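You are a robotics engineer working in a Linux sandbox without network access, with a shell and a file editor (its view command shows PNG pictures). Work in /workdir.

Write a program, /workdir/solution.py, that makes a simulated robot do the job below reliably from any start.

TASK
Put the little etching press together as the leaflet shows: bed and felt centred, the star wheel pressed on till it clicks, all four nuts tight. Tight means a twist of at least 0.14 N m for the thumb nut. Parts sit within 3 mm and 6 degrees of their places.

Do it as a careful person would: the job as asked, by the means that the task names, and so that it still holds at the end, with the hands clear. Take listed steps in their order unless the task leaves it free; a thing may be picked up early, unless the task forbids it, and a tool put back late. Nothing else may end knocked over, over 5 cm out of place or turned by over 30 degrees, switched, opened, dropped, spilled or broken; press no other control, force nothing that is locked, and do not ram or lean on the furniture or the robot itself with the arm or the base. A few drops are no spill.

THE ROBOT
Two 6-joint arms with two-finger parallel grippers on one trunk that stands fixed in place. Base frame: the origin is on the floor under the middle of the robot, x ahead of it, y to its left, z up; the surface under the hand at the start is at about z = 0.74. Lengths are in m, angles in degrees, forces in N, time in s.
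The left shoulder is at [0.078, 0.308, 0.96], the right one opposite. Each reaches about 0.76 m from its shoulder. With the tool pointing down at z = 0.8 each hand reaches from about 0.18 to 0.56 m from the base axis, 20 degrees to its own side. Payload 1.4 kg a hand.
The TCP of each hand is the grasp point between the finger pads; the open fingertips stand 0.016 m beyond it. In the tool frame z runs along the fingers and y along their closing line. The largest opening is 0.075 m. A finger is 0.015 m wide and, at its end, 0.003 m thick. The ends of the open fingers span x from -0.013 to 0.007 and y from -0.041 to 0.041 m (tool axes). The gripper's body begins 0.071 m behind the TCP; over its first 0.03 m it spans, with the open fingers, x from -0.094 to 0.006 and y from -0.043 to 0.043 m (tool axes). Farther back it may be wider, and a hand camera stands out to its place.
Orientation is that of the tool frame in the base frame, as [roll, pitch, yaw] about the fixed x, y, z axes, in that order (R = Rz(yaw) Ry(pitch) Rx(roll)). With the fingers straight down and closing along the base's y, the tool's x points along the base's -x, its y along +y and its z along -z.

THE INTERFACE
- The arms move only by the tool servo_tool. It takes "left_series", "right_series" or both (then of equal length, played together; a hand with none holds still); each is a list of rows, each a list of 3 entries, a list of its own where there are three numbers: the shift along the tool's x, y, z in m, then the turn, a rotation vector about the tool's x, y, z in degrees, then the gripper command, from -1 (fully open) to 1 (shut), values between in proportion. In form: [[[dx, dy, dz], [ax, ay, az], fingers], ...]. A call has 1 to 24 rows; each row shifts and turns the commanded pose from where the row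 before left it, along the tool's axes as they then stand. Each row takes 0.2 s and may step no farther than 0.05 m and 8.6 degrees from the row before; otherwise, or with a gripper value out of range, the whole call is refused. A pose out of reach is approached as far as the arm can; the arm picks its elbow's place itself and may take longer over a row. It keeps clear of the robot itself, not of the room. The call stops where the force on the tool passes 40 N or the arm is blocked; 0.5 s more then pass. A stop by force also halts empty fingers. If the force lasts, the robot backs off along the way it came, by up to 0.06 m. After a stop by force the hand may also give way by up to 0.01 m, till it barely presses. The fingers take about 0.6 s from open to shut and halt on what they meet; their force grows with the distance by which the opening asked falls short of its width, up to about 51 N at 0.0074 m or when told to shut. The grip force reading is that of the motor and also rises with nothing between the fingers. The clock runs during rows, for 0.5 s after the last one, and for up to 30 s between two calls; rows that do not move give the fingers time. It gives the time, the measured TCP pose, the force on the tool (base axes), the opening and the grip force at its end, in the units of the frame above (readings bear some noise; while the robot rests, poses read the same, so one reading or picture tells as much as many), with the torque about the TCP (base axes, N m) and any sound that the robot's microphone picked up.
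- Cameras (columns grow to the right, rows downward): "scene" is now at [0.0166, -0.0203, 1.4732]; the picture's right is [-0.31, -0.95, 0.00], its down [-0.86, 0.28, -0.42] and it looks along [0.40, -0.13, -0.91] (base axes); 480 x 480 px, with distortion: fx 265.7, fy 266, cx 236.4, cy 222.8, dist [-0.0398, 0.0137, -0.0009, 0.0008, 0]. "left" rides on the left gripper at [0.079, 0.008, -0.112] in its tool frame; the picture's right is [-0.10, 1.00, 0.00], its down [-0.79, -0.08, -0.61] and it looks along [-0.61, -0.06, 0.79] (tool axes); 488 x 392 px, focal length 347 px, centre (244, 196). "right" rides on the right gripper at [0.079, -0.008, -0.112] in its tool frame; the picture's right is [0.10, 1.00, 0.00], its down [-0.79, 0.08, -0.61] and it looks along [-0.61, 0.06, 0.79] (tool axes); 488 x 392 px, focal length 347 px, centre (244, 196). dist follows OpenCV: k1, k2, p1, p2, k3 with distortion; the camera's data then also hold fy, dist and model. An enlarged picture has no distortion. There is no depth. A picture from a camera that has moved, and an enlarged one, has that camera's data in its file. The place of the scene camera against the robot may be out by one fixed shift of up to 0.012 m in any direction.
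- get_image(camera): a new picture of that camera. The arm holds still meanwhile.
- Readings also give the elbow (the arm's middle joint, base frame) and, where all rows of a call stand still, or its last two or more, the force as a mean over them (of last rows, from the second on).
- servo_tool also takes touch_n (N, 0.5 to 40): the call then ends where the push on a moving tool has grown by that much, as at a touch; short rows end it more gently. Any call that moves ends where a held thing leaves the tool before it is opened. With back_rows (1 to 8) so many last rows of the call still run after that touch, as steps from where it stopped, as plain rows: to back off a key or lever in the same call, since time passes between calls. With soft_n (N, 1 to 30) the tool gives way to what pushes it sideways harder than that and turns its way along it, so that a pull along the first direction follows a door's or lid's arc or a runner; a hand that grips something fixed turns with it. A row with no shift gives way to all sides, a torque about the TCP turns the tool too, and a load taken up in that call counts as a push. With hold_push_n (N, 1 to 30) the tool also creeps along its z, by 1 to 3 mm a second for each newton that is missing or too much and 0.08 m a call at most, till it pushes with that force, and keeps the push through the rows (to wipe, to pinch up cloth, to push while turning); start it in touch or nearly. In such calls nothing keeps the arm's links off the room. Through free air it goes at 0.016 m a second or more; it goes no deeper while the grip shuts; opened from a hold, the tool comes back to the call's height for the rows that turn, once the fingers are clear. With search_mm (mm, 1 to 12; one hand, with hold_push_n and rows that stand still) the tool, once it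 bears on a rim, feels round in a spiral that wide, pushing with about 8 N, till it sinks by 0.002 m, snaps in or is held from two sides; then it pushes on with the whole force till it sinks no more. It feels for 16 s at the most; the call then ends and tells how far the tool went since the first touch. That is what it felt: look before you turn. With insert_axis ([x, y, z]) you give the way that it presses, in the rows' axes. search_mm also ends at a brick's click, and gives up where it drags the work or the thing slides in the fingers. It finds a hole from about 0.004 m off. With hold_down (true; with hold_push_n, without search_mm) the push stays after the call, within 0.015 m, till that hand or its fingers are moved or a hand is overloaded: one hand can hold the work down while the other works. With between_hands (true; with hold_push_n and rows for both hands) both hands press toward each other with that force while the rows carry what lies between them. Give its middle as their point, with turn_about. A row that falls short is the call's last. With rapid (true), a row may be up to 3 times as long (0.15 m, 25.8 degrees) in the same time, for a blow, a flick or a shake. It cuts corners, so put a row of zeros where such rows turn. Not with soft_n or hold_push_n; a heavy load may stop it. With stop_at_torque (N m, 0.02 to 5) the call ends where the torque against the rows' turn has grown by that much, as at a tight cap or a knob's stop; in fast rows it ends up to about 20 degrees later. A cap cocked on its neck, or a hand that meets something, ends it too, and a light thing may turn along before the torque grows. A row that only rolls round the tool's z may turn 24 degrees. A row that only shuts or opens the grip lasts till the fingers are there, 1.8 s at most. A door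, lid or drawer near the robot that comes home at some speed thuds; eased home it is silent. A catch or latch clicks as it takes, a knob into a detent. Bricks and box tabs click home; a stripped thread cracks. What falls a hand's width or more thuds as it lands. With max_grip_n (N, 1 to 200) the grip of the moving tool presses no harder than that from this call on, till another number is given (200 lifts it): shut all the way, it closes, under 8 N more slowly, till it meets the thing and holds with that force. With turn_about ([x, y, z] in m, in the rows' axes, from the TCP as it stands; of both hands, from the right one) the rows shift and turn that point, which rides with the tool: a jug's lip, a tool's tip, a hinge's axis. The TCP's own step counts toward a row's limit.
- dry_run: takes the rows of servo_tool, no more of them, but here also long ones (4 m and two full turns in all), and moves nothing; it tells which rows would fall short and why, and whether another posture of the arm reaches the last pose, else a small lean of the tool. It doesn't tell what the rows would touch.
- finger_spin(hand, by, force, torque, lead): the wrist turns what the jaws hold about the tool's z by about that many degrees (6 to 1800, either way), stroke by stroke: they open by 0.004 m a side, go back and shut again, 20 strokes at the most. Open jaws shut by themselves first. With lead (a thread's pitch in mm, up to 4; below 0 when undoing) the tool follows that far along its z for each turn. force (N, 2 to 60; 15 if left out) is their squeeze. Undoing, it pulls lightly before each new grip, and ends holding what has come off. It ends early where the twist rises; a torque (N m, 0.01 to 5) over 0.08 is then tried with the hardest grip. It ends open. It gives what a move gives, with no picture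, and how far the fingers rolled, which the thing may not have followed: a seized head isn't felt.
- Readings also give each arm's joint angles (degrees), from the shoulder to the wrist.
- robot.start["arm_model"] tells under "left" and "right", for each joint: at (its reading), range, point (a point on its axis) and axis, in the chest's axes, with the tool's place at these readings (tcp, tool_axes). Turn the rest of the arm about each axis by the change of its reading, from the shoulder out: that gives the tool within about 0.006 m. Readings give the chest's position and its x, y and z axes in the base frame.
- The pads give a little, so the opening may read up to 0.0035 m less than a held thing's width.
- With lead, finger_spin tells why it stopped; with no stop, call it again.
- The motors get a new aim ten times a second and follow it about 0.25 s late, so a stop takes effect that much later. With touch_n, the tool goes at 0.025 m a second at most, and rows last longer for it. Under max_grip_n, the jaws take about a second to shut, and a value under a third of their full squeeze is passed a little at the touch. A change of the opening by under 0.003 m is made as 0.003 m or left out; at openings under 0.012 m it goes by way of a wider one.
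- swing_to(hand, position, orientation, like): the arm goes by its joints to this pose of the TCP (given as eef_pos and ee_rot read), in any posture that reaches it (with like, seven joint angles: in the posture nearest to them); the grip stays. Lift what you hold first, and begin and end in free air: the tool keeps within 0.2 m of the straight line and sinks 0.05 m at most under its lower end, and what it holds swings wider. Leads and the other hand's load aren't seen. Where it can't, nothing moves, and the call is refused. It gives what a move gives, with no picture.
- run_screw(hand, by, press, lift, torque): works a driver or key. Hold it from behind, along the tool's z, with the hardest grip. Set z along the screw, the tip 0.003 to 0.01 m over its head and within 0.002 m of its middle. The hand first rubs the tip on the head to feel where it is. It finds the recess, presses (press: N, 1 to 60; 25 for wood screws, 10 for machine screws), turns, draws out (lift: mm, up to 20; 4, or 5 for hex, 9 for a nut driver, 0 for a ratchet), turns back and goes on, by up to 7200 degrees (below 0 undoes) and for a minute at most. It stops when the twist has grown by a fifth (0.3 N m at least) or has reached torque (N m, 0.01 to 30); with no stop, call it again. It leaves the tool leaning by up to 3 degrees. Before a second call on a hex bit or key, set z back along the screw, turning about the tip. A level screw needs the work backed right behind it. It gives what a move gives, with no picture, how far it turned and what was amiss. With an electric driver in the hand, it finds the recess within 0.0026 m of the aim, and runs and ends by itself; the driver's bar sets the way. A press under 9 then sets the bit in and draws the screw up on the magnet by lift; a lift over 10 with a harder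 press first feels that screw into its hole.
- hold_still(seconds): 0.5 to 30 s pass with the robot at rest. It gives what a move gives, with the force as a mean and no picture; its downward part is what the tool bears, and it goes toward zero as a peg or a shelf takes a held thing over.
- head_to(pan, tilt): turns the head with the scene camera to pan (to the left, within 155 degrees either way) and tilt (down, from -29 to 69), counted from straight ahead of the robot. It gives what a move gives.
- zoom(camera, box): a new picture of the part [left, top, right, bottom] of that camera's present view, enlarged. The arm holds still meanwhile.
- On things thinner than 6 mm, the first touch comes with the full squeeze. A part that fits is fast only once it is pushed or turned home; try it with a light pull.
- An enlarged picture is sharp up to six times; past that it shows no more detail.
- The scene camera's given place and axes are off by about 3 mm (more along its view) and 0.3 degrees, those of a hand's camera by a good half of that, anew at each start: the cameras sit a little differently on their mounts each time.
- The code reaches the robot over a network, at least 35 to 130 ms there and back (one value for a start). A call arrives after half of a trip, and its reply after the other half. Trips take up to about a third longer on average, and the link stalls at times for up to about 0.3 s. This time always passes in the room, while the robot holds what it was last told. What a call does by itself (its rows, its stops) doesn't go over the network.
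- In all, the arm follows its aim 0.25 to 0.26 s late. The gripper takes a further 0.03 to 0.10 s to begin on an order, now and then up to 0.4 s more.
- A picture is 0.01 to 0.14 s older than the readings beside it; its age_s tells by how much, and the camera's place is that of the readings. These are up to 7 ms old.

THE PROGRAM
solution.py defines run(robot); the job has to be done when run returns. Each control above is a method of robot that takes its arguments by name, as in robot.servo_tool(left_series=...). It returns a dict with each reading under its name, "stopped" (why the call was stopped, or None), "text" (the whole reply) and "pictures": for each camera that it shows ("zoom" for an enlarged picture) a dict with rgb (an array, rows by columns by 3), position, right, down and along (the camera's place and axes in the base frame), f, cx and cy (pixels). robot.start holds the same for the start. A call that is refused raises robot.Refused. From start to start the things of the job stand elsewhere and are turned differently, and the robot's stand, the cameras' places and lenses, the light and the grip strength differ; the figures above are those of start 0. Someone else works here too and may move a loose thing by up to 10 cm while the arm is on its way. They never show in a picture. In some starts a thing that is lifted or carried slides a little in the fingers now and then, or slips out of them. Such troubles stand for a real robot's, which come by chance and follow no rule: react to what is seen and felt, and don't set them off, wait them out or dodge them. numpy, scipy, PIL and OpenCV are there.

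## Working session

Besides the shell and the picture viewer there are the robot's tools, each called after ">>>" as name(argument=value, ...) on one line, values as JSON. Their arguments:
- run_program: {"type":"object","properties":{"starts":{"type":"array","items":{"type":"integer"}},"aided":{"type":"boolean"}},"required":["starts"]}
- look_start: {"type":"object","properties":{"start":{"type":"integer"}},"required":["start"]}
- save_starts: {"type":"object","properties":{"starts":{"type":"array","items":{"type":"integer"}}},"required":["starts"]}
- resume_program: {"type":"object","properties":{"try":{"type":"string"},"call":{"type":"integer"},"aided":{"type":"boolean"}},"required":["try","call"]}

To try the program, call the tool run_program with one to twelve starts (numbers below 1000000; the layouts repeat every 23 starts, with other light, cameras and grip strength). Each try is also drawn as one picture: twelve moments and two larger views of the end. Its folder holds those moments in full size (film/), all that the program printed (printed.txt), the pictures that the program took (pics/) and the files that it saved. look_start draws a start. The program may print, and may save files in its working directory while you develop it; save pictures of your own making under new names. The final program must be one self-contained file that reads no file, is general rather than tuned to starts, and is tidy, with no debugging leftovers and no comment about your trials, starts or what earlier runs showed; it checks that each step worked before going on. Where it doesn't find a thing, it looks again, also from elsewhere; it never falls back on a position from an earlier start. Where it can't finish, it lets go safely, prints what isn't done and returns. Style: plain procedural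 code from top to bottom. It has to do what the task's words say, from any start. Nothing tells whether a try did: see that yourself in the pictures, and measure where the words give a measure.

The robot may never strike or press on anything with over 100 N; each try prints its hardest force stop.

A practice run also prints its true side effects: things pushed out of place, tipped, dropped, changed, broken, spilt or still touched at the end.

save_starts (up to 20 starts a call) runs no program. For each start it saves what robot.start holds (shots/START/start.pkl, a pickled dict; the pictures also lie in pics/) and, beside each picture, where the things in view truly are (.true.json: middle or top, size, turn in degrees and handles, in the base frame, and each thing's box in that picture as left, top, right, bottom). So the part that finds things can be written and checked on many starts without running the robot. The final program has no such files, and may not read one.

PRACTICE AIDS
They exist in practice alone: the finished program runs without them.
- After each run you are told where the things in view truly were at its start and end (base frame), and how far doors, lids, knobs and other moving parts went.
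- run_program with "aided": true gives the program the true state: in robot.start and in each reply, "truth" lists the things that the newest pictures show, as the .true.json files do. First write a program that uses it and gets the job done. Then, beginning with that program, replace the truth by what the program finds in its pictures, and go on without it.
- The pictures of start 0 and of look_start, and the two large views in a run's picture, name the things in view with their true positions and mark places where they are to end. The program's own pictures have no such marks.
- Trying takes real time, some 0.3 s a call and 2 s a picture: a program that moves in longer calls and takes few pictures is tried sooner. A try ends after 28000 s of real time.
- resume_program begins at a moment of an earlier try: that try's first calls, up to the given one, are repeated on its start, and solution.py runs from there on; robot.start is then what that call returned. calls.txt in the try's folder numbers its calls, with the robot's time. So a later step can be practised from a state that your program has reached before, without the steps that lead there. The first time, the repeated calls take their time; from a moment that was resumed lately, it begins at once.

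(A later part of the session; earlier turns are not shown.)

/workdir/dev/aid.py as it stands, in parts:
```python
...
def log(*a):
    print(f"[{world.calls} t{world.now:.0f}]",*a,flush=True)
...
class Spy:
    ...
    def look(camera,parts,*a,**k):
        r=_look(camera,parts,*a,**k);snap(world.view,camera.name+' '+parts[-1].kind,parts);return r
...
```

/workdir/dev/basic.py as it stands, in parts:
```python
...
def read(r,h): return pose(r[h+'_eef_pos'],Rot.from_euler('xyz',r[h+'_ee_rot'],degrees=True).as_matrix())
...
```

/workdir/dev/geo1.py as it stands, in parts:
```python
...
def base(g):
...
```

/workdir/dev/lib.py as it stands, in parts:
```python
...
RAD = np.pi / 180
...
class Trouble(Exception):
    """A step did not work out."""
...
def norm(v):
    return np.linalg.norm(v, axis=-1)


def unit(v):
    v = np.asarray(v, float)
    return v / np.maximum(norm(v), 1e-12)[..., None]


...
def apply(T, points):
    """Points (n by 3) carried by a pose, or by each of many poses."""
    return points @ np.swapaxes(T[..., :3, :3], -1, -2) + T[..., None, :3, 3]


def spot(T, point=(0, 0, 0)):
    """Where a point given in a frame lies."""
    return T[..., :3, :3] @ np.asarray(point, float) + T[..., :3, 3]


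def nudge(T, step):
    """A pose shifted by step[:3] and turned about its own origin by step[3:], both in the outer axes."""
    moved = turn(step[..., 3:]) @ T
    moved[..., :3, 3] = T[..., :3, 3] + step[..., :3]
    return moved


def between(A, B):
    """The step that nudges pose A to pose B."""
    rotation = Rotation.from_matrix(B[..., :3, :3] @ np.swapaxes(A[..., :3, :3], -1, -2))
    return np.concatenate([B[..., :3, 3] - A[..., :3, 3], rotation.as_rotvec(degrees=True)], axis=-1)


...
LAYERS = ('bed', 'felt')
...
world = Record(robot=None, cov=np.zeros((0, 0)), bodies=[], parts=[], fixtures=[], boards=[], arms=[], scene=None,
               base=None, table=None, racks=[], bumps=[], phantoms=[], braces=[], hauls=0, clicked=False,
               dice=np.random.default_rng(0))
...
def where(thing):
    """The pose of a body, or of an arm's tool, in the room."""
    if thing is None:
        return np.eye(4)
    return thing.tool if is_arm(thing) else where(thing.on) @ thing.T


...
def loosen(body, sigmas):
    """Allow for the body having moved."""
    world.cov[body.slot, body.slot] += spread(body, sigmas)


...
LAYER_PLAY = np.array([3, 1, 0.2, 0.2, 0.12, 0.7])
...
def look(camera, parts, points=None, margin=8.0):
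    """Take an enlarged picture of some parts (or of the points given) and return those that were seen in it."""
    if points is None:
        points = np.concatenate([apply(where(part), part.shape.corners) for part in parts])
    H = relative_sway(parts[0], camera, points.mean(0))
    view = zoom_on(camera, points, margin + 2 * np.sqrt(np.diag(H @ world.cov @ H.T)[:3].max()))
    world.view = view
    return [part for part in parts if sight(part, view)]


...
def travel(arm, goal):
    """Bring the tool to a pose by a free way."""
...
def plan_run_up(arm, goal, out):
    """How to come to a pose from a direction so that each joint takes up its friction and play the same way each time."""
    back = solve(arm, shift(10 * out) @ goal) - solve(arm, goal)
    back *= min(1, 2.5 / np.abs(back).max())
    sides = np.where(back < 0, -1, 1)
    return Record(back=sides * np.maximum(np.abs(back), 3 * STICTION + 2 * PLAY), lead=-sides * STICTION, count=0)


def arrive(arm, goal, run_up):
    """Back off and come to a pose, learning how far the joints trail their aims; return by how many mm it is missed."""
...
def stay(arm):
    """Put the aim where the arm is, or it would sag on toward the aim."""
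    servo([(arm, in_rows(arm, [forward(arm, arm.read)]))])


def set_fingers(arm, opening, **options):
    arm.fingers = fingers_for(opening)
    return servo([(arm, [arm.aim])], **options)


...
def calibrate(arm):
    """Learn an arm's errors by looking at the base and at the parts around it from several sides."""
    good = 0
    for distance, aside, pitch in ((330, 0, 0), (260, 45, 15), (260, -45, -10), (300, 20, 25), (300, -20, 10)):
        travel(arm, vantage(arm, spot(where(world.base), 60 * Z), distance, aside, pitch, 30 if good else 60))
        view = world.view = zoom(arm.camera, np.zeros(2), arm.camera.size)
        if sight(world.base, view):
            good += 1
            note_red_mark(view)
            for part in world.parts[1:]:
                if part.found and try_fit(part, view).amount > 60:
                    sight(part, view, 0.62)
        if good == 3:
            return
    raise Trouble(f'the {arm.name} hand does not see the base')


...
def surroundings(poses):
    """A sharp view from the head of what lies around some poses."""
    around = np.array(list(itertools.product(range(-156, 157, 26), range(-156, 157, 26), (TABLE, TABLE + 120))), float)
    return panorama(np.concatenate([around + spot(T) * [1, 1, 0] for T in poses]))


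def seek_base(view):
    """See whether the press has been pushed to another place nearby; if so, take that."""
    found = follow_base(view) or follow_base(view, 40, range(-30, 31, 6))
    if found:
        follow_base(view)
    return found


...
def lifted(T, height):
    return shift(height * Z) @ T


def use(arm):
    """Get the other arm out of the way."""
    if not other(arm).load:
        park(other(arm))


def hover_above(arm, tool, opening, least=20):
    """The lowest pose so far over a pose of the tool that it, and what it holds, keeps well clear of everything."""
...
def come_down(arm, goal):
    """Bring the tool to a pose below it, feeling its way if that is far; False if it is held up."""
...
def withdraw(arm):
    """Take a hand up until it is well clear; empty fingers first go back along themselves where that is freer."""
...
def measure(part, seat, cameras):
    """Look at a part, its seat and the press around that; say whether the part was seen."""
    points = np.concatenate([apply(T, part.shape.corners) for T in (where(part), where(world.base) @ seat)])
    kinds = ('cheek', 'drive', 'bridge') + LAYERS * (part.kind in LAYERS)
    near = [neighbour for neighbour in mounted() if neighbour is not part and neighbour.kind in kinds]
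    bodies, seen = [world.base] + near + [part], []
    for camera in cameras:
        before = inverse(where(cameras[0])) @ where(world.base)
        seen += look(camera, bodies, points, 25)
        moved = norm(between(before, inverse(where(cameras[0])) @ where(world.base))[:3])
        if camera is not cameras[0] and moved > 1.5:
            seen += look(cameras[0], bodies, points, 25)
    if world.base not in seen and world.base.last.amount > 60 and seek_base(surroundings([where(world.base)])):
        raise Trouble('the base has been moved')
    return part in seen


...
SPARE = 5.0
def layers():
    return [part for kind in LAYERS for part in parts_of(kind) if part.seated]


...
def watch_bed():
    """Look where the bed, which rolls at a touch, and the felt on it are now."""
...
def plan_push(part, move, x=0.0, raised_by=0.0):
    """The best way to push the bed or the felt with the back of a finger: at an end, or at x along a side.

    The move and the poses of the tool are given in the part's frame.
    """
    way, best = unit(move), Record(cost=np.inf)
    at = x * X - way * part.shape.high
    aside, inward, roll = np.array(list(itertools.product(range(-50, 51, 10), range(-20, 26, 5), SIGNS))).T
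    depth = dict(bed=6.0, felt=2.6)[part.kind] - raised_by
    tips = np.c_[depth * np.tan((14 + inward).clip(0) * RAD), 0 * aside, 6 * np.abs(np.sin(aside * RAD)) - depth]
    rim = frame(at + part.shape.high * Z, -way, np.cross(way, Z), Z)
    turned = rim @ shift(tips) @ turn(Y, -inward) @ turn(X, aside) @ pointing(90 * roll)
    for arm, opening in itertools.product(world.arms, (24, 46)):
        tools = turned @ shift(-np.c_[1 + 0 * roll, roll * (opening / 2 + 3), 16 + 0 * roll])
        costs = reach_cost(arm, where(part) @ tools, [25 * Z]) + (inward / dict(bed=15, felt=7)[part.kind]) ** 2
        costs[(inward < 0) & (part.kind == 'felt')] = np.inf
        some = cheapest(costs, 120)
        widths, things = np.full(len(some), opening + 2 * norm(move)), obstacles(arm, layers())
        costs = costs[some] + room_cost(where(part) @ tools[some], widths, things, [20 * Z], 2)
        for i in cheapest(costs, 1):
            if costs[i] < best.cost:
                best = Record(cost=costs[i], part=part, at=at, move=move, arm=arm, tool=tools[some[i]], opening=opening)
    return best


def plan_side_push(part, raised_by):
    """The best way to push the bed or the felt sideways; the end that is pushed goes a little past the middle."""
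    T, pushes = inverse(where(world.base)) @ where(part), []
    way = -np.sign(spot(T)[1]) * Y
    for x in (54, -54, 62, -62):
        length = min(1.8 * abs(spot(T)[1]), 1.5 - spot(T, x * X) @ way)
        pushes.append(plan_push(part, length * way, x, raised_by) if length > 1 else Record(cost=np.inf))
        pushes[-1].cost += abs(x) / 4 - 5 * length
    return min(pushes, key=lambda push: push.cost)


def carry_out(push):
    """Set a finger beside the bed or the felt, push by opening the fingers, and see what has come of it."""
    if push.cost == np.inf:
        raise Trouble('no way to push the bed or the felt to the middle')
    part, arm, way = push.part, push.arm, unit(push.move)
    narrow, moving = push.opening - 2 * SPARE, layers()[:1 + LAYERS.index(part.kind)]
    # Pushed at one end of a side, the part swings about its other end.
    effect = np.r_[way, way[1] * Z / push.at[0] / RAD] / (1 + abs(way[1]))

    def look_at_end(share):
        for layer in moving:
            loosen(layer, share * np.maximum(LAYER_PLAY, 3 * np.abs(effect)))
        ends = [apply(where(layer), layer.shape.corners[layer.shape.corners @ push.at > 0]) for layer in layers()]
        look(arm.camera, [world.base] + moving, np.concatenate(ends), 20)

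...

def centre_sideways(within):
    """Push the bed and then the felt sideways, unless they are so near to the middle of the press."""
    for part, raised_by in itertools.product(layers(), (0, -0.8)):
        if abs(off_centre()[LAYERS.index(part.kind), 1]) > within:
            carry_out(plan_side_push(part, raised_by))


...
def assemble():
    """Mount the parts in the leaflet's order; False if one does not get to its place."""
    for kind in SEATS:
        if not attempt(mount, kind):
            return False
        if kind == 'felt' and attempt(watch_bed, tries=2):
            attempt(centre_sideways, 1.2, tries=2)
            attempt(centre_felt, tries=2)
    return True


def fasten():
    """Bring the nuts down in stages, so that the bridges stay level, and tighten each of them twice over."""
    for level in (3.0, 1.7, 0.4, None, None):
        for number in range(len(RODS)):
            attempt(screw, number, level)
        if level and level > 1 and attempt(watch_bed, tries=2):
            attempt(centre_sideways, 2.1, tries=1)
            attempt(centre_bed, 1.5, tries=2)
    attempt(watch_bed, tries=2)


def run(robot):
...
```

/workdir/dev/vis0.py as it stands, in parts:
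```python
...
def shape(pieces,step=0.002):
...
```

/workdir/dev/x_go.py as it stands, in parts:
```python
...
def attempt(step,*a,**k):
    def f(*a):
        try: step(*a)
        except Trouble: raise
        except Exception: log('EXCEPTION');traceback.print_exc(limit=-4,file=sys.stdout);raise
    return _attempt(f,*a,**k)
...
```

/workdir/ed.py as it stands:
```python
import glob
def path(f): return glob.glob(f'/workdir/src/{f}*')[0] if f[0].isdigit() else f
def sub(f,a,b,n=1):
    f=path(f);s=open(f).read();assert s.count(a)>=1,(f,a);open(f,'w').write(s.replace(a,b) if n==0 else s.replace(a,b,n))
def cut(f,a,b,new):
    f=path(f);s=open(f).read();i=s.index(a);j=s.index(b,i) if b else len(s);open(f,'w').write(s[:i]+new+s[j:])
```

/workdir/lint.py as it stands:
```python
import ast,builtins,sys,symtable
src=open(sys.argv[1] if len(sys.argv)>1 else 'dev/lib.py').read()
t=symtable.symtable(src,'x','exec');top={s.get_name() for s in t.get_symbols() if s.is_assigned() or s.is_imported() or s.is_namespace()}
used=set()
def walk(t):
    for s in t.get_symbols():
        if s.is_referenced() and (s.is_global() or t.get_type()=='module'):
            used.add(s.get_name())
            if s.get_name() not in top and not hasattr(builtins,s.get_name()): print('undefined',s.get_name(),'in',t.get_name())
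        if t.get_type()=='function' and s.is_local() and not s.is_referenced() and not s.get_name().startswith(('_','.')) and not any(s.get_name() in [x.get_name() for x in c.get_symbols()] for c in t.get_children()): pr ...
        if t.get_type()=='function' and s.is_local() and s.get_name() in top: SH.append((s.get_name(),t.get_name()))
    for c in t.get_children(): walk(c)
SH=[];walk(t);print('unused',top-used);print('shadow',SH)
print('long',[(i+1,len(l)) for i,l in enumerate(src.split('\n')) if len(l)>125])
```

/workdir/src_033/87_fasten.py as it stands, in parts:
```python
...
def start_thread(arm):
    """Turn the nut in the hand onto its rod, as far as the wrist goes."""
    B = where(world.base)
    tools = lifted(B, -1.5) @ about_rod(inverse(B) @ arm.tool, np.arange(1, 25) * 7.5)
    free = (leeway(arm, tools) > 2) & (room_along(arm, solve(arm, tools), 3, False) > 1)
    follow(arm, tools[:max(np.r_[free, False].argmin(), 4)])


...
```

```bash
cd /workdir; python3 - <<'EOF'
from ed import *
cut('88','def carry_out(push):','def centre_sideways','''def look_at_end(push, share):
    """Look at the end that is pushed, with this share of the usual play allowed; say whether it was seen."""
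    moving = layers()[:1 + LAYERS.index(push.part.kind)]
    for layer in moving:
        loosen(layer, share * np.maximum(LAYER_PLAY, 3 * np.abs(push.effect)))
    ends = [apply(where(layer), layer.shape.corners[layer.shape.corners @ push.at > 0]) for layer in layers()]
    return push.part in look(push.arm.camera, [world.base] + moving, np.concatenate(ends), 20)


def reach_beside(push):
    """Set a finger down a little short of where it is to push."""
    part, arm = push.part, push.arm
    use(arm)
    set_fingers(arm, push.opening - 2 * SPARE, max_grip_n=15)
    travel(arm, hover_above(arm, where(part) @ push.tool, push.opening))
    look_at_end(push, 0.1)
    over = lifted(where(part) @ push.tool, 22)
    if not come_down(arm, over) and norm(spot(arm.tool) - spot(over)) > 9:
        raise Trouble(f'the fingers do not get to the {part.kind}')
    run_up = plan_run_up(arm, where(part) @ push.tool, Z)
    arrive(arm, lifted(where(part) @ push.tool, 10), run_up)
    look_at_end(push, 0.3)
    for height in (5, 0):
        arrive(arm, lifted(where(part) @ push.tool, height), run_up)
    stay(arm)
    look_at_end(push, 0.3)


def carry_out(push):
    """Push the bed or the felt by opening the fingers beside it, a little wider each time, till it is far enough."""
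    if push.cost == np.inf:
        raise Trouble('no way to push the bed or the felt to the middle')
    part, arm, way = push.part, push.arm, unit(push.move)
    # Pushed at one end of a side, the part swings about its other end.
    push.effect = np.r_[way, way[1] * Z / push.at[0] / RAD] / (1 + abs(way[1]))
    goal = spot(part.T, push.at + push.move) @ way
    reach_beside(push)
    left = min(goal - spot(part.T, push.at) @ way, norm(push.move) + 2)
    reach = between(arm.tool, where(part) @ push.tool)[:3] @ where(part)[:3, :3] @ way + left - 2.5
    most, expected = reach + 9, max(left - 2.5, 0)
    log('push', part.kind, push.at, push.move.round(1), f'left {left:.1f} reach {reach:.1f}', between(arm.tool, where(part) @ push.tool).round(1))
    while left > 0.6 and reach < most:
        for opening in np.array([reach - 1.75, reach, -SPARE]) * 2 + push.opening:
            set_fingers(arm, opening)
        part.T = nudge(part.T, expected * push.effect)
        if not look_at_end(push, 0.5):
            break
        left = goal - spot(part.T, push.at) @ way
        log('push reach', round(reach, 1), f'left {left:.1f}', between(arm.tool, where(part) @ push.tool).round(1), arm.force)
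        reach += min(left, 2.0)
        expected = min(left, 2.0) / 2
    withdraw(arm)
    watch_bed()


''')
sub('88','opening + 2 * norm(move)), obstacles','opening + 2 * norm(move) + 6), obstacles')
sub('88','length = min(1.8 * abs(spot(T)[1]), 1.5 - spot(T, x * X) @ way)','length = min(1.6 * abs(spot(T)[1]), 1 - spot(T, x * X) @ way)')
sub('90',"""            attempt(centre_sideways, 1.2, tries=2)
""","""            attempt(centre_bed, 6, tries=2)
            attempt(centre_sideways, 1.6, tries=2)
""")
sub('90',"""            attempt(centre_bed, 1.5, tries=2)
    attempt(watch_bed, tries=2)
""","""            attempt(centre_bed, 1.5, tries=2)
    if attempt(watch_bed, tries=2):
        attempt(centre_bed, 2.4, tries=2)
""")
sub('85',"""    if world.base not in seen and world.base.last.amount > 60 and seek_base(surroundings([where(world.base)])):
        raise Trouble('the base has been moved')
""","""    B = where(world.base)
    if world.base not in seen and world.base.last.amount > 60 and seek_base(surroundings([B])):
        if norm(between(B, where(world.base))) > 6:
            raise Trouble('the base has been moved')
""")
EOF
cat dev/aid.py; cat dev/x_go.py; grep -h "centre \[\|push " runs/047_start47/printed.txt | cut -c1-170
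```

```text
import pickle,time,os,sys
np.set_printoptions(precision=2,suppress=True,linewidth=200)
NAMES={'press base':'base','side cheek':'cheek','guide roller':'guide','long drive roller':'drive','star wheel':'wheel','press bed':'bed','press felt':'felt','black top roller':'top','pressure block':'block','bridge bar':'bridge','thumb nut':'nut'}
def draw(view,shape,T,things=(),k=1.0,img=None,col=(255,0,255)):
    if img is None: img=cv2.resize(view.rgb,None,fx=k,fy=k,interpolation=cv2.INTER_CUBIC)
    for u,v in edge_samples(shape,T,view,where(view.camera),things).uv*k-0.5: cv2.circle(img,(int(u*16),int(v*16)),8,col,-1,cv2.LINE_AA,4)
    return img
def sheet(ims,f,cols=2):
    h=max(i.shape[0] for i in ims);w=max(i.shape[1] for i in ims);M=np.zeros((h*((len(ims)+cols-1)//cols),w*cols,3),np.uint8)
    for k,i in enumerate(ims): M[k//cols*h:k//cols*h+i.shape[0],k%cols*w:k%cols*w+i.shape[1]]=i
    cv2.imwrite(f,M[...,::-1])

# ---- development logging
world.shots=[];world.calls=0
def log(*a):
    print(f"[{world.calls} t{world.now:.0f}]",*a,flush=True)
world.now=0;world.truth={}
class Spy:
    def __init__(s,r): s.r=r;s.start=r.start;s.Refused=r.Refused
    def __getattr__(s,n):
        def f(**k):
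            if world.calls>3300: print('CAP');sys.stdout.flush();raise SystemExit
            r=getattr(s.r,n)(**k);world.calls+=1;world.now=r.get('time',world.now)
            for t in r.get('truth') or []: world.truth[t['name'],t.get('id',tuple(np.round(t['centre'],2)))]=t
            if r.get('truth'): world.newest=r['truth']
            if r.get('stopped'): log('  STOP',n,r['stopped'].split('; the commanded')[0].replace('the force on the tool changed by as much as was asked','touch'))
            keys=('right joints allow','left joints allow','time:','left_','right_','chest','head pan','stopped')
            extra=[l for l in r['text'].split('\n') if l.strip() and not l.startswith(keys)]
            if n!='zoom' and extra: log('  TEXT',n,' | '.join(extra)[:400])
            return r
        return f
def snap(view,name,parts=None,k=None):
    img=None;k=k or 1.0
    img=cv2.resize(view.rgb,None,fx=k,fy=k,interpolation=cv2.INTER_CUBIC)
    for p in parts or [p for p in world.parts if p.found]:
        if (apply(inverse(where(view.camera))@where(p),p.shape.corners)[:,2]>20).all(): draw(view,p.shape,where(p),screens(p,view),k,img)
    cv2.putText(img,name,(4,16),0,.55,(255,255,0),2)
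    cv2.imwrite(f'v_{world.calls:04d}_{name.replace(" ","_")}.jpg',img[...,::-1],[1,88])
def off_truth(p):
    c=spot(where(p),(p.shape.low+p.shape.high)/2);ts=[t for t in getattr(world,'newest',[]) if NAMES.get(t['name'])==p.kind]
    if not ts: return ''
    return min((c-np.array(t['centre'])*1000 for t in ts),key=norm).round(1)
if 'sight' in globals() and __name__!='off' and 'lib' not in sys.modules:
    _sight=sight
    def sight(part,view,*a,**k):
        before=where(part);ok=_sight(part,view,*a,**k);f=part.last
        log('   see',view.camera.name,part.kind,ok,f'{f.score:.2f} n{f.amount:.0f}',f's{f.surprise:.1f} {f.step.round(1)}' if f.score else '',off_truth(part))
        return ok
    _look=look
    def look(camera,parts,*a,**k):
        r=_look(camera,parts,*a,**k);snap(world.view,camera.name+' '+parts[-1].kind,parts);return r
    _slide=slide
    def slide(arm,goal,*a,**k):
        r=_slide(arm,goal,*a,**k);log('   slide',arm.name,'miss',between(arm.tool,goal).round(1),'F',arm.force);return r

class Pk(pickle.Pickler):
    def persistent_id(s,o):
        if o is Record: return 'R'
        if isinstance(o,Spy): return 'robot'
        if o is getattr(world,'view',0) or o is getattr(world,'overview',0): return 'none'
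        for k,v in SHAPES.items():
            if o is v: return k
    def reducer_override(s,o):
        if isinstance(o,Record): return (Record,(),o.__dict__)
        return NotImplemented
class Up(pickle.Unpickler):
    def persistent_load(s,k): return Record if k=='R' else None if k in('robot','none') else SHAPES[k]
def save(name=''):
    with open(f'ck_{world.calls:04d}.pkl','wb') as f: Pk(f).dump(world.__dict__)
    log('checkpoint',name)
def restore(robot):
    if not os.path.exists('/workdir/dev/resume.txt') or robot.start['time']==0: return False
    t,n=open('/workdir/dev/resume.txt').read().split()
    world.__dict__.update(Up(open(f'/workdir/runs/{t}/ck_{int(n):04d}.pkl','rb')).load());world.robot=Spy(robot);world.calls0=world.calls
    world.braces=[]
    for p in world.parts: p.dead_ends=[]
    log('restored',robot.start['time']);return True
def traced(name,show=None):
    f=globals()[name]
    def g(*a,**k):
        t0=time.process_time();r=f(*a,**k)
        log(name,show(r,*a,**k) if show else r,f'cpu{time.process_time()-t0:.0f}' if time.process_time()-t0>3 else '');return r
    globals()[name]=g
def P6(T): return between(np.eye(4),T).round(0)
if 'sight' in globals() and __name__!='off' and 'lib' not in sys.modules:
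    traced('better_stances',lambda r,*k:f'{[P6(T)[[0,1,5]] for T in r[:2]]}')
    traced('grip',lambda r,p,c:f'{p.kind} {c.arm.name} {r} cost {c.cost:.1f} open {c.arm.opening:.1f} hold {P6(c.hold)} lean {angle_between(c.arm.tool[:3,2],-Z):.0f}')
    traced('lower',lambda r,a,p,*k:f'{r} drop {p.drop} miss {seat_miss(a.load,p.seat).round(1)}')
    traced('enter',lambda r,a,p,s,side:f'{r} side {side} miss {seat_miss(a.load,p.seat).round(1)}');traced('creep',lambda r,a,s:f'{r} {between(a.tool,s[-1]).round(1)} F {a.force}');traced('follow_load',lambda r,p,v,l:f'{p.kind} {P6(p.T)}')
    traced('line_up',lambda r,a,s,*h:f'miss {seat_miss(a.load,s).round(1)}')
    traced('together',lambda r,A,H,p,*k:f'n {len(p)} {r} '+str([(between(a.tool,p[-1]@h).round(1),a.force) for a,h in zip(A,H)]))
    traced('haul',lambda r,c,p:f'miss {between(where(world.base),p[-1]).round(1)}')
    traced('put_down',lambda r,a,T:f'{P6(T)}')
    traced('release',lambda r,a,p:f'{p.number} '+str([(q.kind,seat_miss(q,SEATS[q.kind][q.number]).round(1)) for q in mounted() if q is world.latest]));traced('seek_base',lambda r,v,*a:f'{r} {P6(world.base.T)}');traced('go_to_see',lambda r,a,p:f'{r} {a.name} {p.kind}');traced('next_brace',lambda r,a,p:f'{r is not None and P6(r)}')
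    _fb=follow_base
    def follow_base(*a):
        r=_fb(*a)
        if r: log('follow_base',a[1:],P6(world.base.T))
        return r
    _lg=let_go
    def let_go(a,*k): world.latest=a.load;_lg(a,*k)
    traced('draw_nearer',lambda r,p,*k:f'{r} {p.kind} {P6(where(p))}');traced('set_aside',lambda r,p,*k:f'{r} {p.kind} {P6(where(p))}');traced('register',lambda r,p,v,f:f'{p.kind} q{f.quality:.2f} {P6(where(p))}');traced('push_in',lambda r,a,*k,**kk:f'{r and r[:60]} {k} F {a.force} T {a.torque} miss {seat_miss(a.load,world.seat_now).round(1)}')
    traced('measure',lambda r,p,s,c:(setattr(world,'seat_now',s),f'{r} {p.kind} miss {seat_miss(p,s).round(1)} in hand {P6(p.T) if is_arm(p.on) else ""}')[1])
    traced('arrive',lambda r,a,g,u:f'{between(a.tool,g).round(1)}');traced('hold_down',lambda r,a,s:f'{r} F {a.force}')
    _nr=note_reply;world.wrench=[]
    def note_reply(reply):
        r=_nr(reply)
        world.wrench.append((world.calls,bool(reply['stopped']),[(solve(a,a.aim),a.read.copy(),a.force,a.torque) for a in world.arms]))
        return r
import traceback,resource
_adv=advance
def advance(kind):
    if os.path.exists('/workdir/dev/until.txt') and kind in open('/workdir/dev/until.txt').read().split():
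        log('UNTIL');sys.stdout.flush();raise SystemExit
    _adv(kind);save(kind)
_screw=screw
def screw(n,d):
    log('screw',n,d);_screw(n,d);save('screw')
_fh=free_hands
def free_hands():
    save('trouble?');_fh()
_T=Trouble.__init__
def _init(s,*a):
    _T(s,*a)
    if 'look from' not in a[0]: log('TROUBLE',*a,[f.name for f in traceback.extract_stack()[-5:-1]])
Trouble.__init__=_init
_attempt=attempt
def attempt(step,*a,**k):
    def f(*a):
        try: step(*a)
        except Trouble: raise
        except Exception: log('EXCEPTION');traceback.print_exc(limit=-4,file=sys.stdout);raise
    return _attempt(f,*a,**k)
_gr=get_ready
def get_ready():
    if getattr(world,'calls0',0): return
    _gr();log(world.red,[spot(b.T) for b in world.boards],[p.kind for p in missing()]);save()
_wake,_lp,_pb=wake,list_parts,place_base
def wake(robot):
    if not restore(robot): _wake(Spy(robot));_lp()
def list_parts(): pass
def place_base():
    if not mounted(): _pb()
_run=run
def run(robot):
    _run(robot);save('end')
    log('END',[(q.kind,seat_miss(q,SEATS[q.kind][q.number]).round(1)[:3].tolist()) for q in mounted()])
    log(f'cpu {time.process_time():.0f} rss {resource.getrusage(0).ru_maxrss/1e3:.0f}')
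[616 t1077] centre [[-14.6, 1.1, 0.0], [-12.2, 0.4, 0.0]]
[616 t1077] TROUBLE no way to push the bed or the felt to the middle ['attempt', 'f', 'centre_felt', 'carry_out']
Trouble: no way to push the bed or the felt to the middle
[616 t1077] TROUBLE no way to push the bed or the felt to the middle ['attempt', 'f', 'centre_felt', 'carry_out']
Trouble: no way to push the bed or the felt to the middle
[1249 t2377] centre [[-13.5, 0.2, 0.0], [-11.7, 0.1, 0.0]]
[1257 t2395] push bed [-100.    0.    0.] left 10.0 open 13.6 [ 0.7  1.5 -2.8 -0.  -0.5  0.2] [ 2.4  1.5 -0.8]
[1259 t2398] push reach 13.4 [-3.3 -2.2 -3.7 -0.3  0.8  0. ]
[1263 t2403] push bed [-100.    0.    0.] left 7.3 open 14.5 [-6.2 -2.8 -4.8 -0.2  1.  -0.1] [-2.89 -0.96  0.1 ]
[1265 t2407] push reach 8.6 [-1.3  0.1 -1.2 -0.2  0.1  0.1]
[1269 t2411] push bed [-100.    0.    0.] left 2.1 open 14.5 [-4.7 -1.1 -1.  -0.1  0.1 -0.1] [ 0.15 -0.06 -0.11]
[1271 t2414] push reach 3.2 [-0.7  0.8 -0.8 -0.3  0.   0. ]
[1282 t2439] centre [[-6.6, -0.3, 0.0], [-5.3, 0.0, 0.0]]
[1290 t2454] push bed [-100.    0.    0.] left 5.9 open 15.4 [-0.4  0.6 -6.4 -0.1 -0.   0.1] [-2.5  0.   0.5]
[1292 t2457] push reach 8.9 [-3.  -1.8 -1.4 -0.5  0.6 -0.1]
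[1296 t2461] push bed [-100.    0.    0.] left 3.9 open 14.2 [-3.4 -0.6 -0.9 -0.5  0.3 -0.1] [0.84 0.42 0.24]
[1298 t2464] push reach 5.6 [-1.4 -0.8  0.1 -0.2  0.1 -0. ]
[1302 t2468] push bed [-100.    0.    0.] left 3.9 open 14.2 [-2.4 -1.2 -1.1 -0.4  0.3 -0. ] [-1.48 -0.54  0.14]
[1304 t2471] push reach 4.5 [ 0.2 -0.2 -1.1 -0.1  0.1 -0.1]
[1315 t2497] centre [[-4.1, -0.1, 0.0], [-2.7, -0.1, 0.0]]
[1323 t2512] push bed [-100.    0.    0.] left 3.4 open 15.1 [ 0.7  0.5 -4.4 -0.2 -0.   0. ] [-5.6 -2.4  0.6]
[1325 t2515] push reach 4.5 [-1.2 -1.2 -1.4 -0.1  0.7  0. ]
[1329 t2519] push bed [-100.    0.    0.] left 3.2 open 15.1 [-1.9 -0.9 -2.4 -0.2  0.8  0.1] [-1.04 -0.53 -0.03]
[1331 t2522] push reach 4.1 [-0.4 -1.  -0.6 -0.3  0.2 -0. ]
[1335 t2525] push bed [-100.    0.    0.] left 2.5 open 14.2 [-1.4 -0.5 -0.9 -0.4  0.2  0. ] [-0.28 -0.07 -0.01]
[1337 t2528] push reach 2.3 [ 1.1 -0.2  1.6 -0.1 -0.1  0.1]
[1348 t2554] centre [[-3.2, -0.3, 0.0], [-2.0, -0.3, 0.0]]
[1488 t2826] centre [[-2.9, -0.5, 0.0], [-2.1, -0.5, 0.0]]
[1496 t2842] push bed [-100.    0.    0.] left 2.5 open 14.2 [-0.5 -0.6 -4.3  0.1 -0.1  0.2] [-3.4 -1.8  0.1]
[1498 t2846] push reach 2.9 [-1.6  2.1  1.2  0.2 -0.1  0.1]
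[1502 t2849] push bed [-100.    0.    0.] left 3.2 open 15.4 [-1.1  2.4  1.4 -0.1 -0.   0. ] [ 1.16  0.78 -0.54]
[1504 t2852] push reach 6.8 [-3.4 -0.4 -4.4 -0.6  0.6 -0.1]
[1508 t2856] push bed [-100.    0.    0.] left 3.3 open 16.2 [-1.5  0.8 -4.3 -0.6  0.3 -0.1] [-2.47 -0.9  -0.02]
[1510 t2859] push reach 3.2 [ 0.7  0.4  0.5  0.1  0.1 -0.1]
[1521 t2887] centre [[-3.1, -0.5, 0.0], [-2.1, -0.5, 0.0]]
[1529 t2902] push bed [-100.    0.    0.] left 2.6 open 15.1 [-0.6 -0.6 -5.9  0.1  0.2  0. ] [-0.3 -0.7  1.3]
[1531 t2905] push reach 4.6 [-2.3 -0.5 -0.5  0.1  0.3 -0.1]
[1535 t2909] push bed [-100.    0.    0.] left 2.5 open 15.4 [-2.8 -0.2 -0.9 -0.1  0.4 -0. ] [-0.24 -0.18  0.17]
[1537 t2912] push reach 2.7 [-0.2  0.7 -0.7 -0.3  0.  -0.1]
[1541 t2916] push bed [-100.    0.    0.] left 2.1 open 14.5 [-1.9 -0.1 -2.7 -0.5  0.3 -0.1] [-2.94 -1.2  -0.26]
[1543 t2919] push reach 3.2 [-0.2 -0.3  0.4  0.1  0.  -0.1]
[1556 t2947] centre [[-2.2, -0.3, 0.0], [-1.4, -0.4, 0.0]]
[1564 t2962] push bed [-100.    0.    0.] left 1.8 open 15.4 [-1.1 -1.2 -4.3 -0.4  0.1 -0.1] [-4.9 -2.1 -0.1]
[1566 t2965] push reach 2.3 [-0.7 -0.8 -1.7 -0.1  0.2 -0.1]
[1570 t2969] push bed [-100.    0.    0.] left 1.8 open 14.8 [-2.4 -0.6 -3.  -0.2  0.4 -0.1] [-2.23 -0.95  0.38]
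[1572 t2972] push reach 2.0 [ 0.3 -0.9 -0.6 -0.2 -0.1 -0.2]
[1576 t2976] push bed [-100.    0.    0.] left 1.8 open 15.7 [-0.7 -1.1 -2.3 -0.3  0.1 -0.1] [-1.63 -0.65  0.42]
[1578 t2979] push reach 3.3 [-0.5 -0.8  0.2 -0.   0.2 -0.1]
[1591 t3006] centre [[-2.1, -0.3, 0.0], [-1.5, -0.4, 0.0]]
[1708 t3180] centre [[-1.9, -0.3, 0.0], [-1.5, -0.4, 0.0]]
```

```bash
cd /workdir; python3 - <<'EOF'
from ed import *
sub('50',"""    world.view = view
""","")
sub('65',"view = world.view = zoom(","view = zoom(")
s=open('dev/aid.py').read()
s=s.replace("""    _look=look
""","""    _zoom=zoom
    def zoom(*a,**k):
        world.view=_zoom(*a,**k);return world.view
    _look=look
""")
open('dev/aid.py','w').write(s)
EOF
cat build.py; python3 build.py; python3 lint.py | grep -v "shadow" | head -70
```

```text
import sys,glob,re
src=''.join(open(f).read() for f in sorted(glob.glob('/workdir/src/*.py')))
open('/workdir/dev/lib.py','w').write(src)
if len(sys.argv)>1:
    src+='\n\nimport sys;sys.path.insert(0,"/workdir/dev")\n'+open('/workdir/dev/aid.py').read()+'\n'+open(sys.argv[1]).read()
open('/workdir/solution.py','w').write(src)
print(len(src.split('\n')),'lines')
3530 lines
unused local c in genexpr
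unused local key in gather
unused local close in gap
unused local inner in gripper_shape
unused local weights in gravity_load
unused local frames in limbs
unused local screws in sway
unused local part in screens
unused local view in screens
unused local without in screens
unused local T in group_samples
unused local view in group_samples
unused local C in group_samples
unused local things in group_samples
unused local prior in fit
unused local view in look
unused local view in floor_seen
unused local uv in floor_seen
unused local least in blobs
unused local labels in blobs
unused local stats in blobs
unused local yaws in guesses
unused local in_front in unexplained
unused local colours in search
unused local arm in carried
unused local without in obstacles
unused local height in raised
unused local inward in raised
unused local out in raised
unused local top in route
unused local up in route
unused local level in route
unused local shares in nearest_on
unused local first in servo
unused local kind in parts_of
unused local count in note_red_mark
unused local around in surroundings
unused local due in search_seats
unused local spins in search_seats
unused local heights in search_seats
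unused local half in sites
unused local cost in grasps
unused local shallowness in grasps
unused local tools in fingertips
unused local widths in fingertips
unused local hub in push_lead
unused local way in push_lead
unused local part in direct_picks
unused local number in direct_picks
unused local T in direct_picks
unused local y in stances
unused local left in carry_costs
unused local right in carry_costs
unused local at_both in carry_costs
unused local things in opening_for
unused local places in take_costs
unused local index in take_costs
unused local tools in descent
unused local room in lying_in
unused local poses in blockers
unused local wheel in blockers
unused local second in hands_apart
unused local cost in pull_nearer
unused local kinds in measure
unused local arm in tuck_poses
unused local plan in tuck_poses
unused local aside in tuck_poses
unused local side in tuck_poses
unused local second in next_brace
undefined log in press
```

```bash
cd /workdir; python3 lint.py | grep -v "unused local\|shadow"; grep -n '.\{124,\}' src/* | cut -c1-200
```

```text
undefined log in press
undefined log in start_thread
undefined log in turn_nut
undefined log in watch_bed
undefined log in carry_out
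unused {'run'}
long [(294, 126), (680, 127), (682, 130), (846, 126), (1841, 130), (2030, 126), (2070, 127), (2100, 126), (2153, 130), (2180, 132), (2250, 130), (2288, 127), (2293, 126), (2302, 129), (2529, 126), (2552, 128), (2588, 134), (2605, 130), (2668, 131), (2883, 132), (2891, 131), (3128, 204), (3226, 128), (3266, 160), (3415, 146), (3423, 126)]
src/20_parts.py:80:FOOTPRINTS = [make_shape(PLATE, 50), make_shape(PLATE + [box(-22, 22, -82, -52, 1, 105), box(-53, 53, -90, -52, 12, 95)], 50)]
src/50_vision.py:92:    each = [edge_samples(shape, P, view, C, things + members[:i] + members[i + 1:]) for i, (shape, P, _) in enumerate(members)]
src/50_vision.py:94:                  **{name: np.concatenate([getattr(samples, name) for samples in each]) for name in ('uv', 'normals', 'weights')})
src/50_vision.py:224:    """See whether the base, with all that is on it, has been pushed by about reach or turned by a yaw; if so, take that."""
src/50_vision.py:258:    best = max((fit(part.shape, T, cov, view, things, 2) for T in poses), key=lambda found: found.score * (found.amount > 60))
src/50_vision.py:272:        better = fits_better(moved, found, least + 0.08) and (moved.surprise < 3.5 or part.kind in LAYERS or not part.seated)
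src/55_find.py:300:        return sum(lead.quality > least and lead.kind == kind for lead in found) < sum(part.kind == kind for part in wanted)
src/70_grasp.py:7:DROPS = dict(drive=(0, 18, 22, 26, 30, 34, 38), top=(5, 8), felt=(0, 2, 4), bed=(0, 2), block=(0, 2), guide=(0, 3, 6), nut=(6.5,))
src/70_grasp.py:27:        return [([x, 0, z], Y, 16, x / 8 + z / 2) for x in (0, 12) for z in (0, 2)] + [([0, y, 0], Z, 10, 1) for y in (0, 4)]
src/70_grasp.py:196:    torques = [(np.cross(hub - spot(T), way) * (T[..., :3, :3] @ axis)).sum(-1) for T, axis in zip(links(arm, u), JOINT_AXES)]
src/70_grasp.py:236:    found = [pick for arm in world.arms for pick in picks(arm, part, T, seat_costs(arm, part.kind, number, where(world.base)))]
src/72_stance.py:3:# ---------------------------------------------------------------- choosing where the base stands and where to put things down
src/72_stance.py:56:    return [number for number in range(len(SEATS[kind])) if number not in [part.number for part in parts_of(kind) if part.seated]]
src/72_stance.py:83:    reach = np.min([at_both(left[:, options.corners == k]) + at_both(right[:, options.corners == 3 - k]) for k in range(4)], axis=0)
src/72_stance.py:143:    """The costs of reaching the grasps with these indices on a part at each of the places, past the press if it is at B."""
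src/72_stance.py:153:            costs[costs < np.inf] += np.where(apart(gripper_shape(30), tools[costs < np.inf], FOOTPRINTS[1], B, 5) > 2, 0, np.inf)
src/72_stance.py:191:    near = np.min([reach_cost(arm, (T @ symmetries(part.kind))[:, None] @ options.poses).min(0) for arm in world.arms], axis=0)
src/72_stance.py:196:    some = [cheapest(np.where(awkward | (side * spot(places)[:, 1] < 0), np.inf, onward + 8 * chance), 130) for side in SIGNS]
src/72_stance.py:205:    return sorted([pick for arm, row in zip(world.arms, costs) for pick in picks(arm, part, T, row)], key=lambda pick: pick.cost)
src/75_skills.py:139:    up, back = (room_along(arm, solve(arm, shift(steps * way) @ arm.tool), 3, False).min() for way in (Z, -arm.tool[:3, 2]))
src/75_skills.py:227:    """Ways to take a part, best straight to its seat, if no other loose ones lay around; each with the room that it needs."""
src/75_skills.py:236:    """Ways to swing an end of a long, flat part nearer with the shut fingers behind it, each with the room that it needs."""
src/75_skills.py:250:        cost = min(onward_costs(part, likely, where(world.base))[0], 20 + take_costs(part, likely)[0]) + angle / 8 - nearer / 20
src/75_skills.py:286:    return [part for part in loose_parts() if any(apart(shape, poses, part.shape, where(part), 5).min() < 3 for shape, poses in room)]
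src/75_skills.py:290:    """Set a part aside, or draw it nearer, or do so to one that hinders this and is not waiting; False if nothing works."""
src/75_skills.py:303:                if work_free(neighbour, shunned + [(shape, T) for shape, poses in plan.room for T in poses], B, waiting + [part]):
src/80_base.py:46:        first, second = ([(gripper_shape(round(pick.width + 10)), B @ pick.hold)] + limbs(pick.arm, solve(pick.arm, B @ pick.hold))
src/85_seat.py:106:    return [over_seat(arm, aside @ slanted(plan.seat, side, over, share) @ plan.seat, max(ENTRY[arm.load.kind] + height, plan.drop))
src/85_seat.py:114:        return min(leeway(arm, tools).min(), leeway(arm, lifted(tools[0], 18)), room_along(arm, solve(arm, tools), 9, False).min())
src/85_seat.py:192:    """Whether a part is in a seat; a nut, the wheel, the bed or the felt may have some way to go, and a roller has play."""
src/87_fasten.py:61:        log('press', push, stopped, 'F', arm.force, 'T', arm.torque, 'moved', (arm.read - start).round(1), 'lead', (aim - arm.read).round(1), between(forward(arm, start), forward(a
src/87_fasten.py:159:        restart(nut, where(world.base) @ nudge(nut.T, seat_miss(nut, seat) * [1, 1, 0, 1, 1, 0]), six(1.5, (2, 10)), world.base)
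src/87_fasten.py:199:        log('stroke', nut.number, 'STOP' if stopped else '-', goal, arm.torque, arm.force, f'open {arm.opening:.1f}', miss.round(1), f'h {nut_height(nut):.2f}')
src/88_centre.py:106:    log('push', part.kind, push.at, push.move.round(1), f'left {left:.1f} reach {reach:.1f}', between(arm.tool, where(part) @ push.tool).round(1))
src/88_centre.py:114:        log('push reach', round(reach, 1), f'left {left:.1f}', between(arm.tool, where(part) @ push.tool).round(1), arm.force)
```

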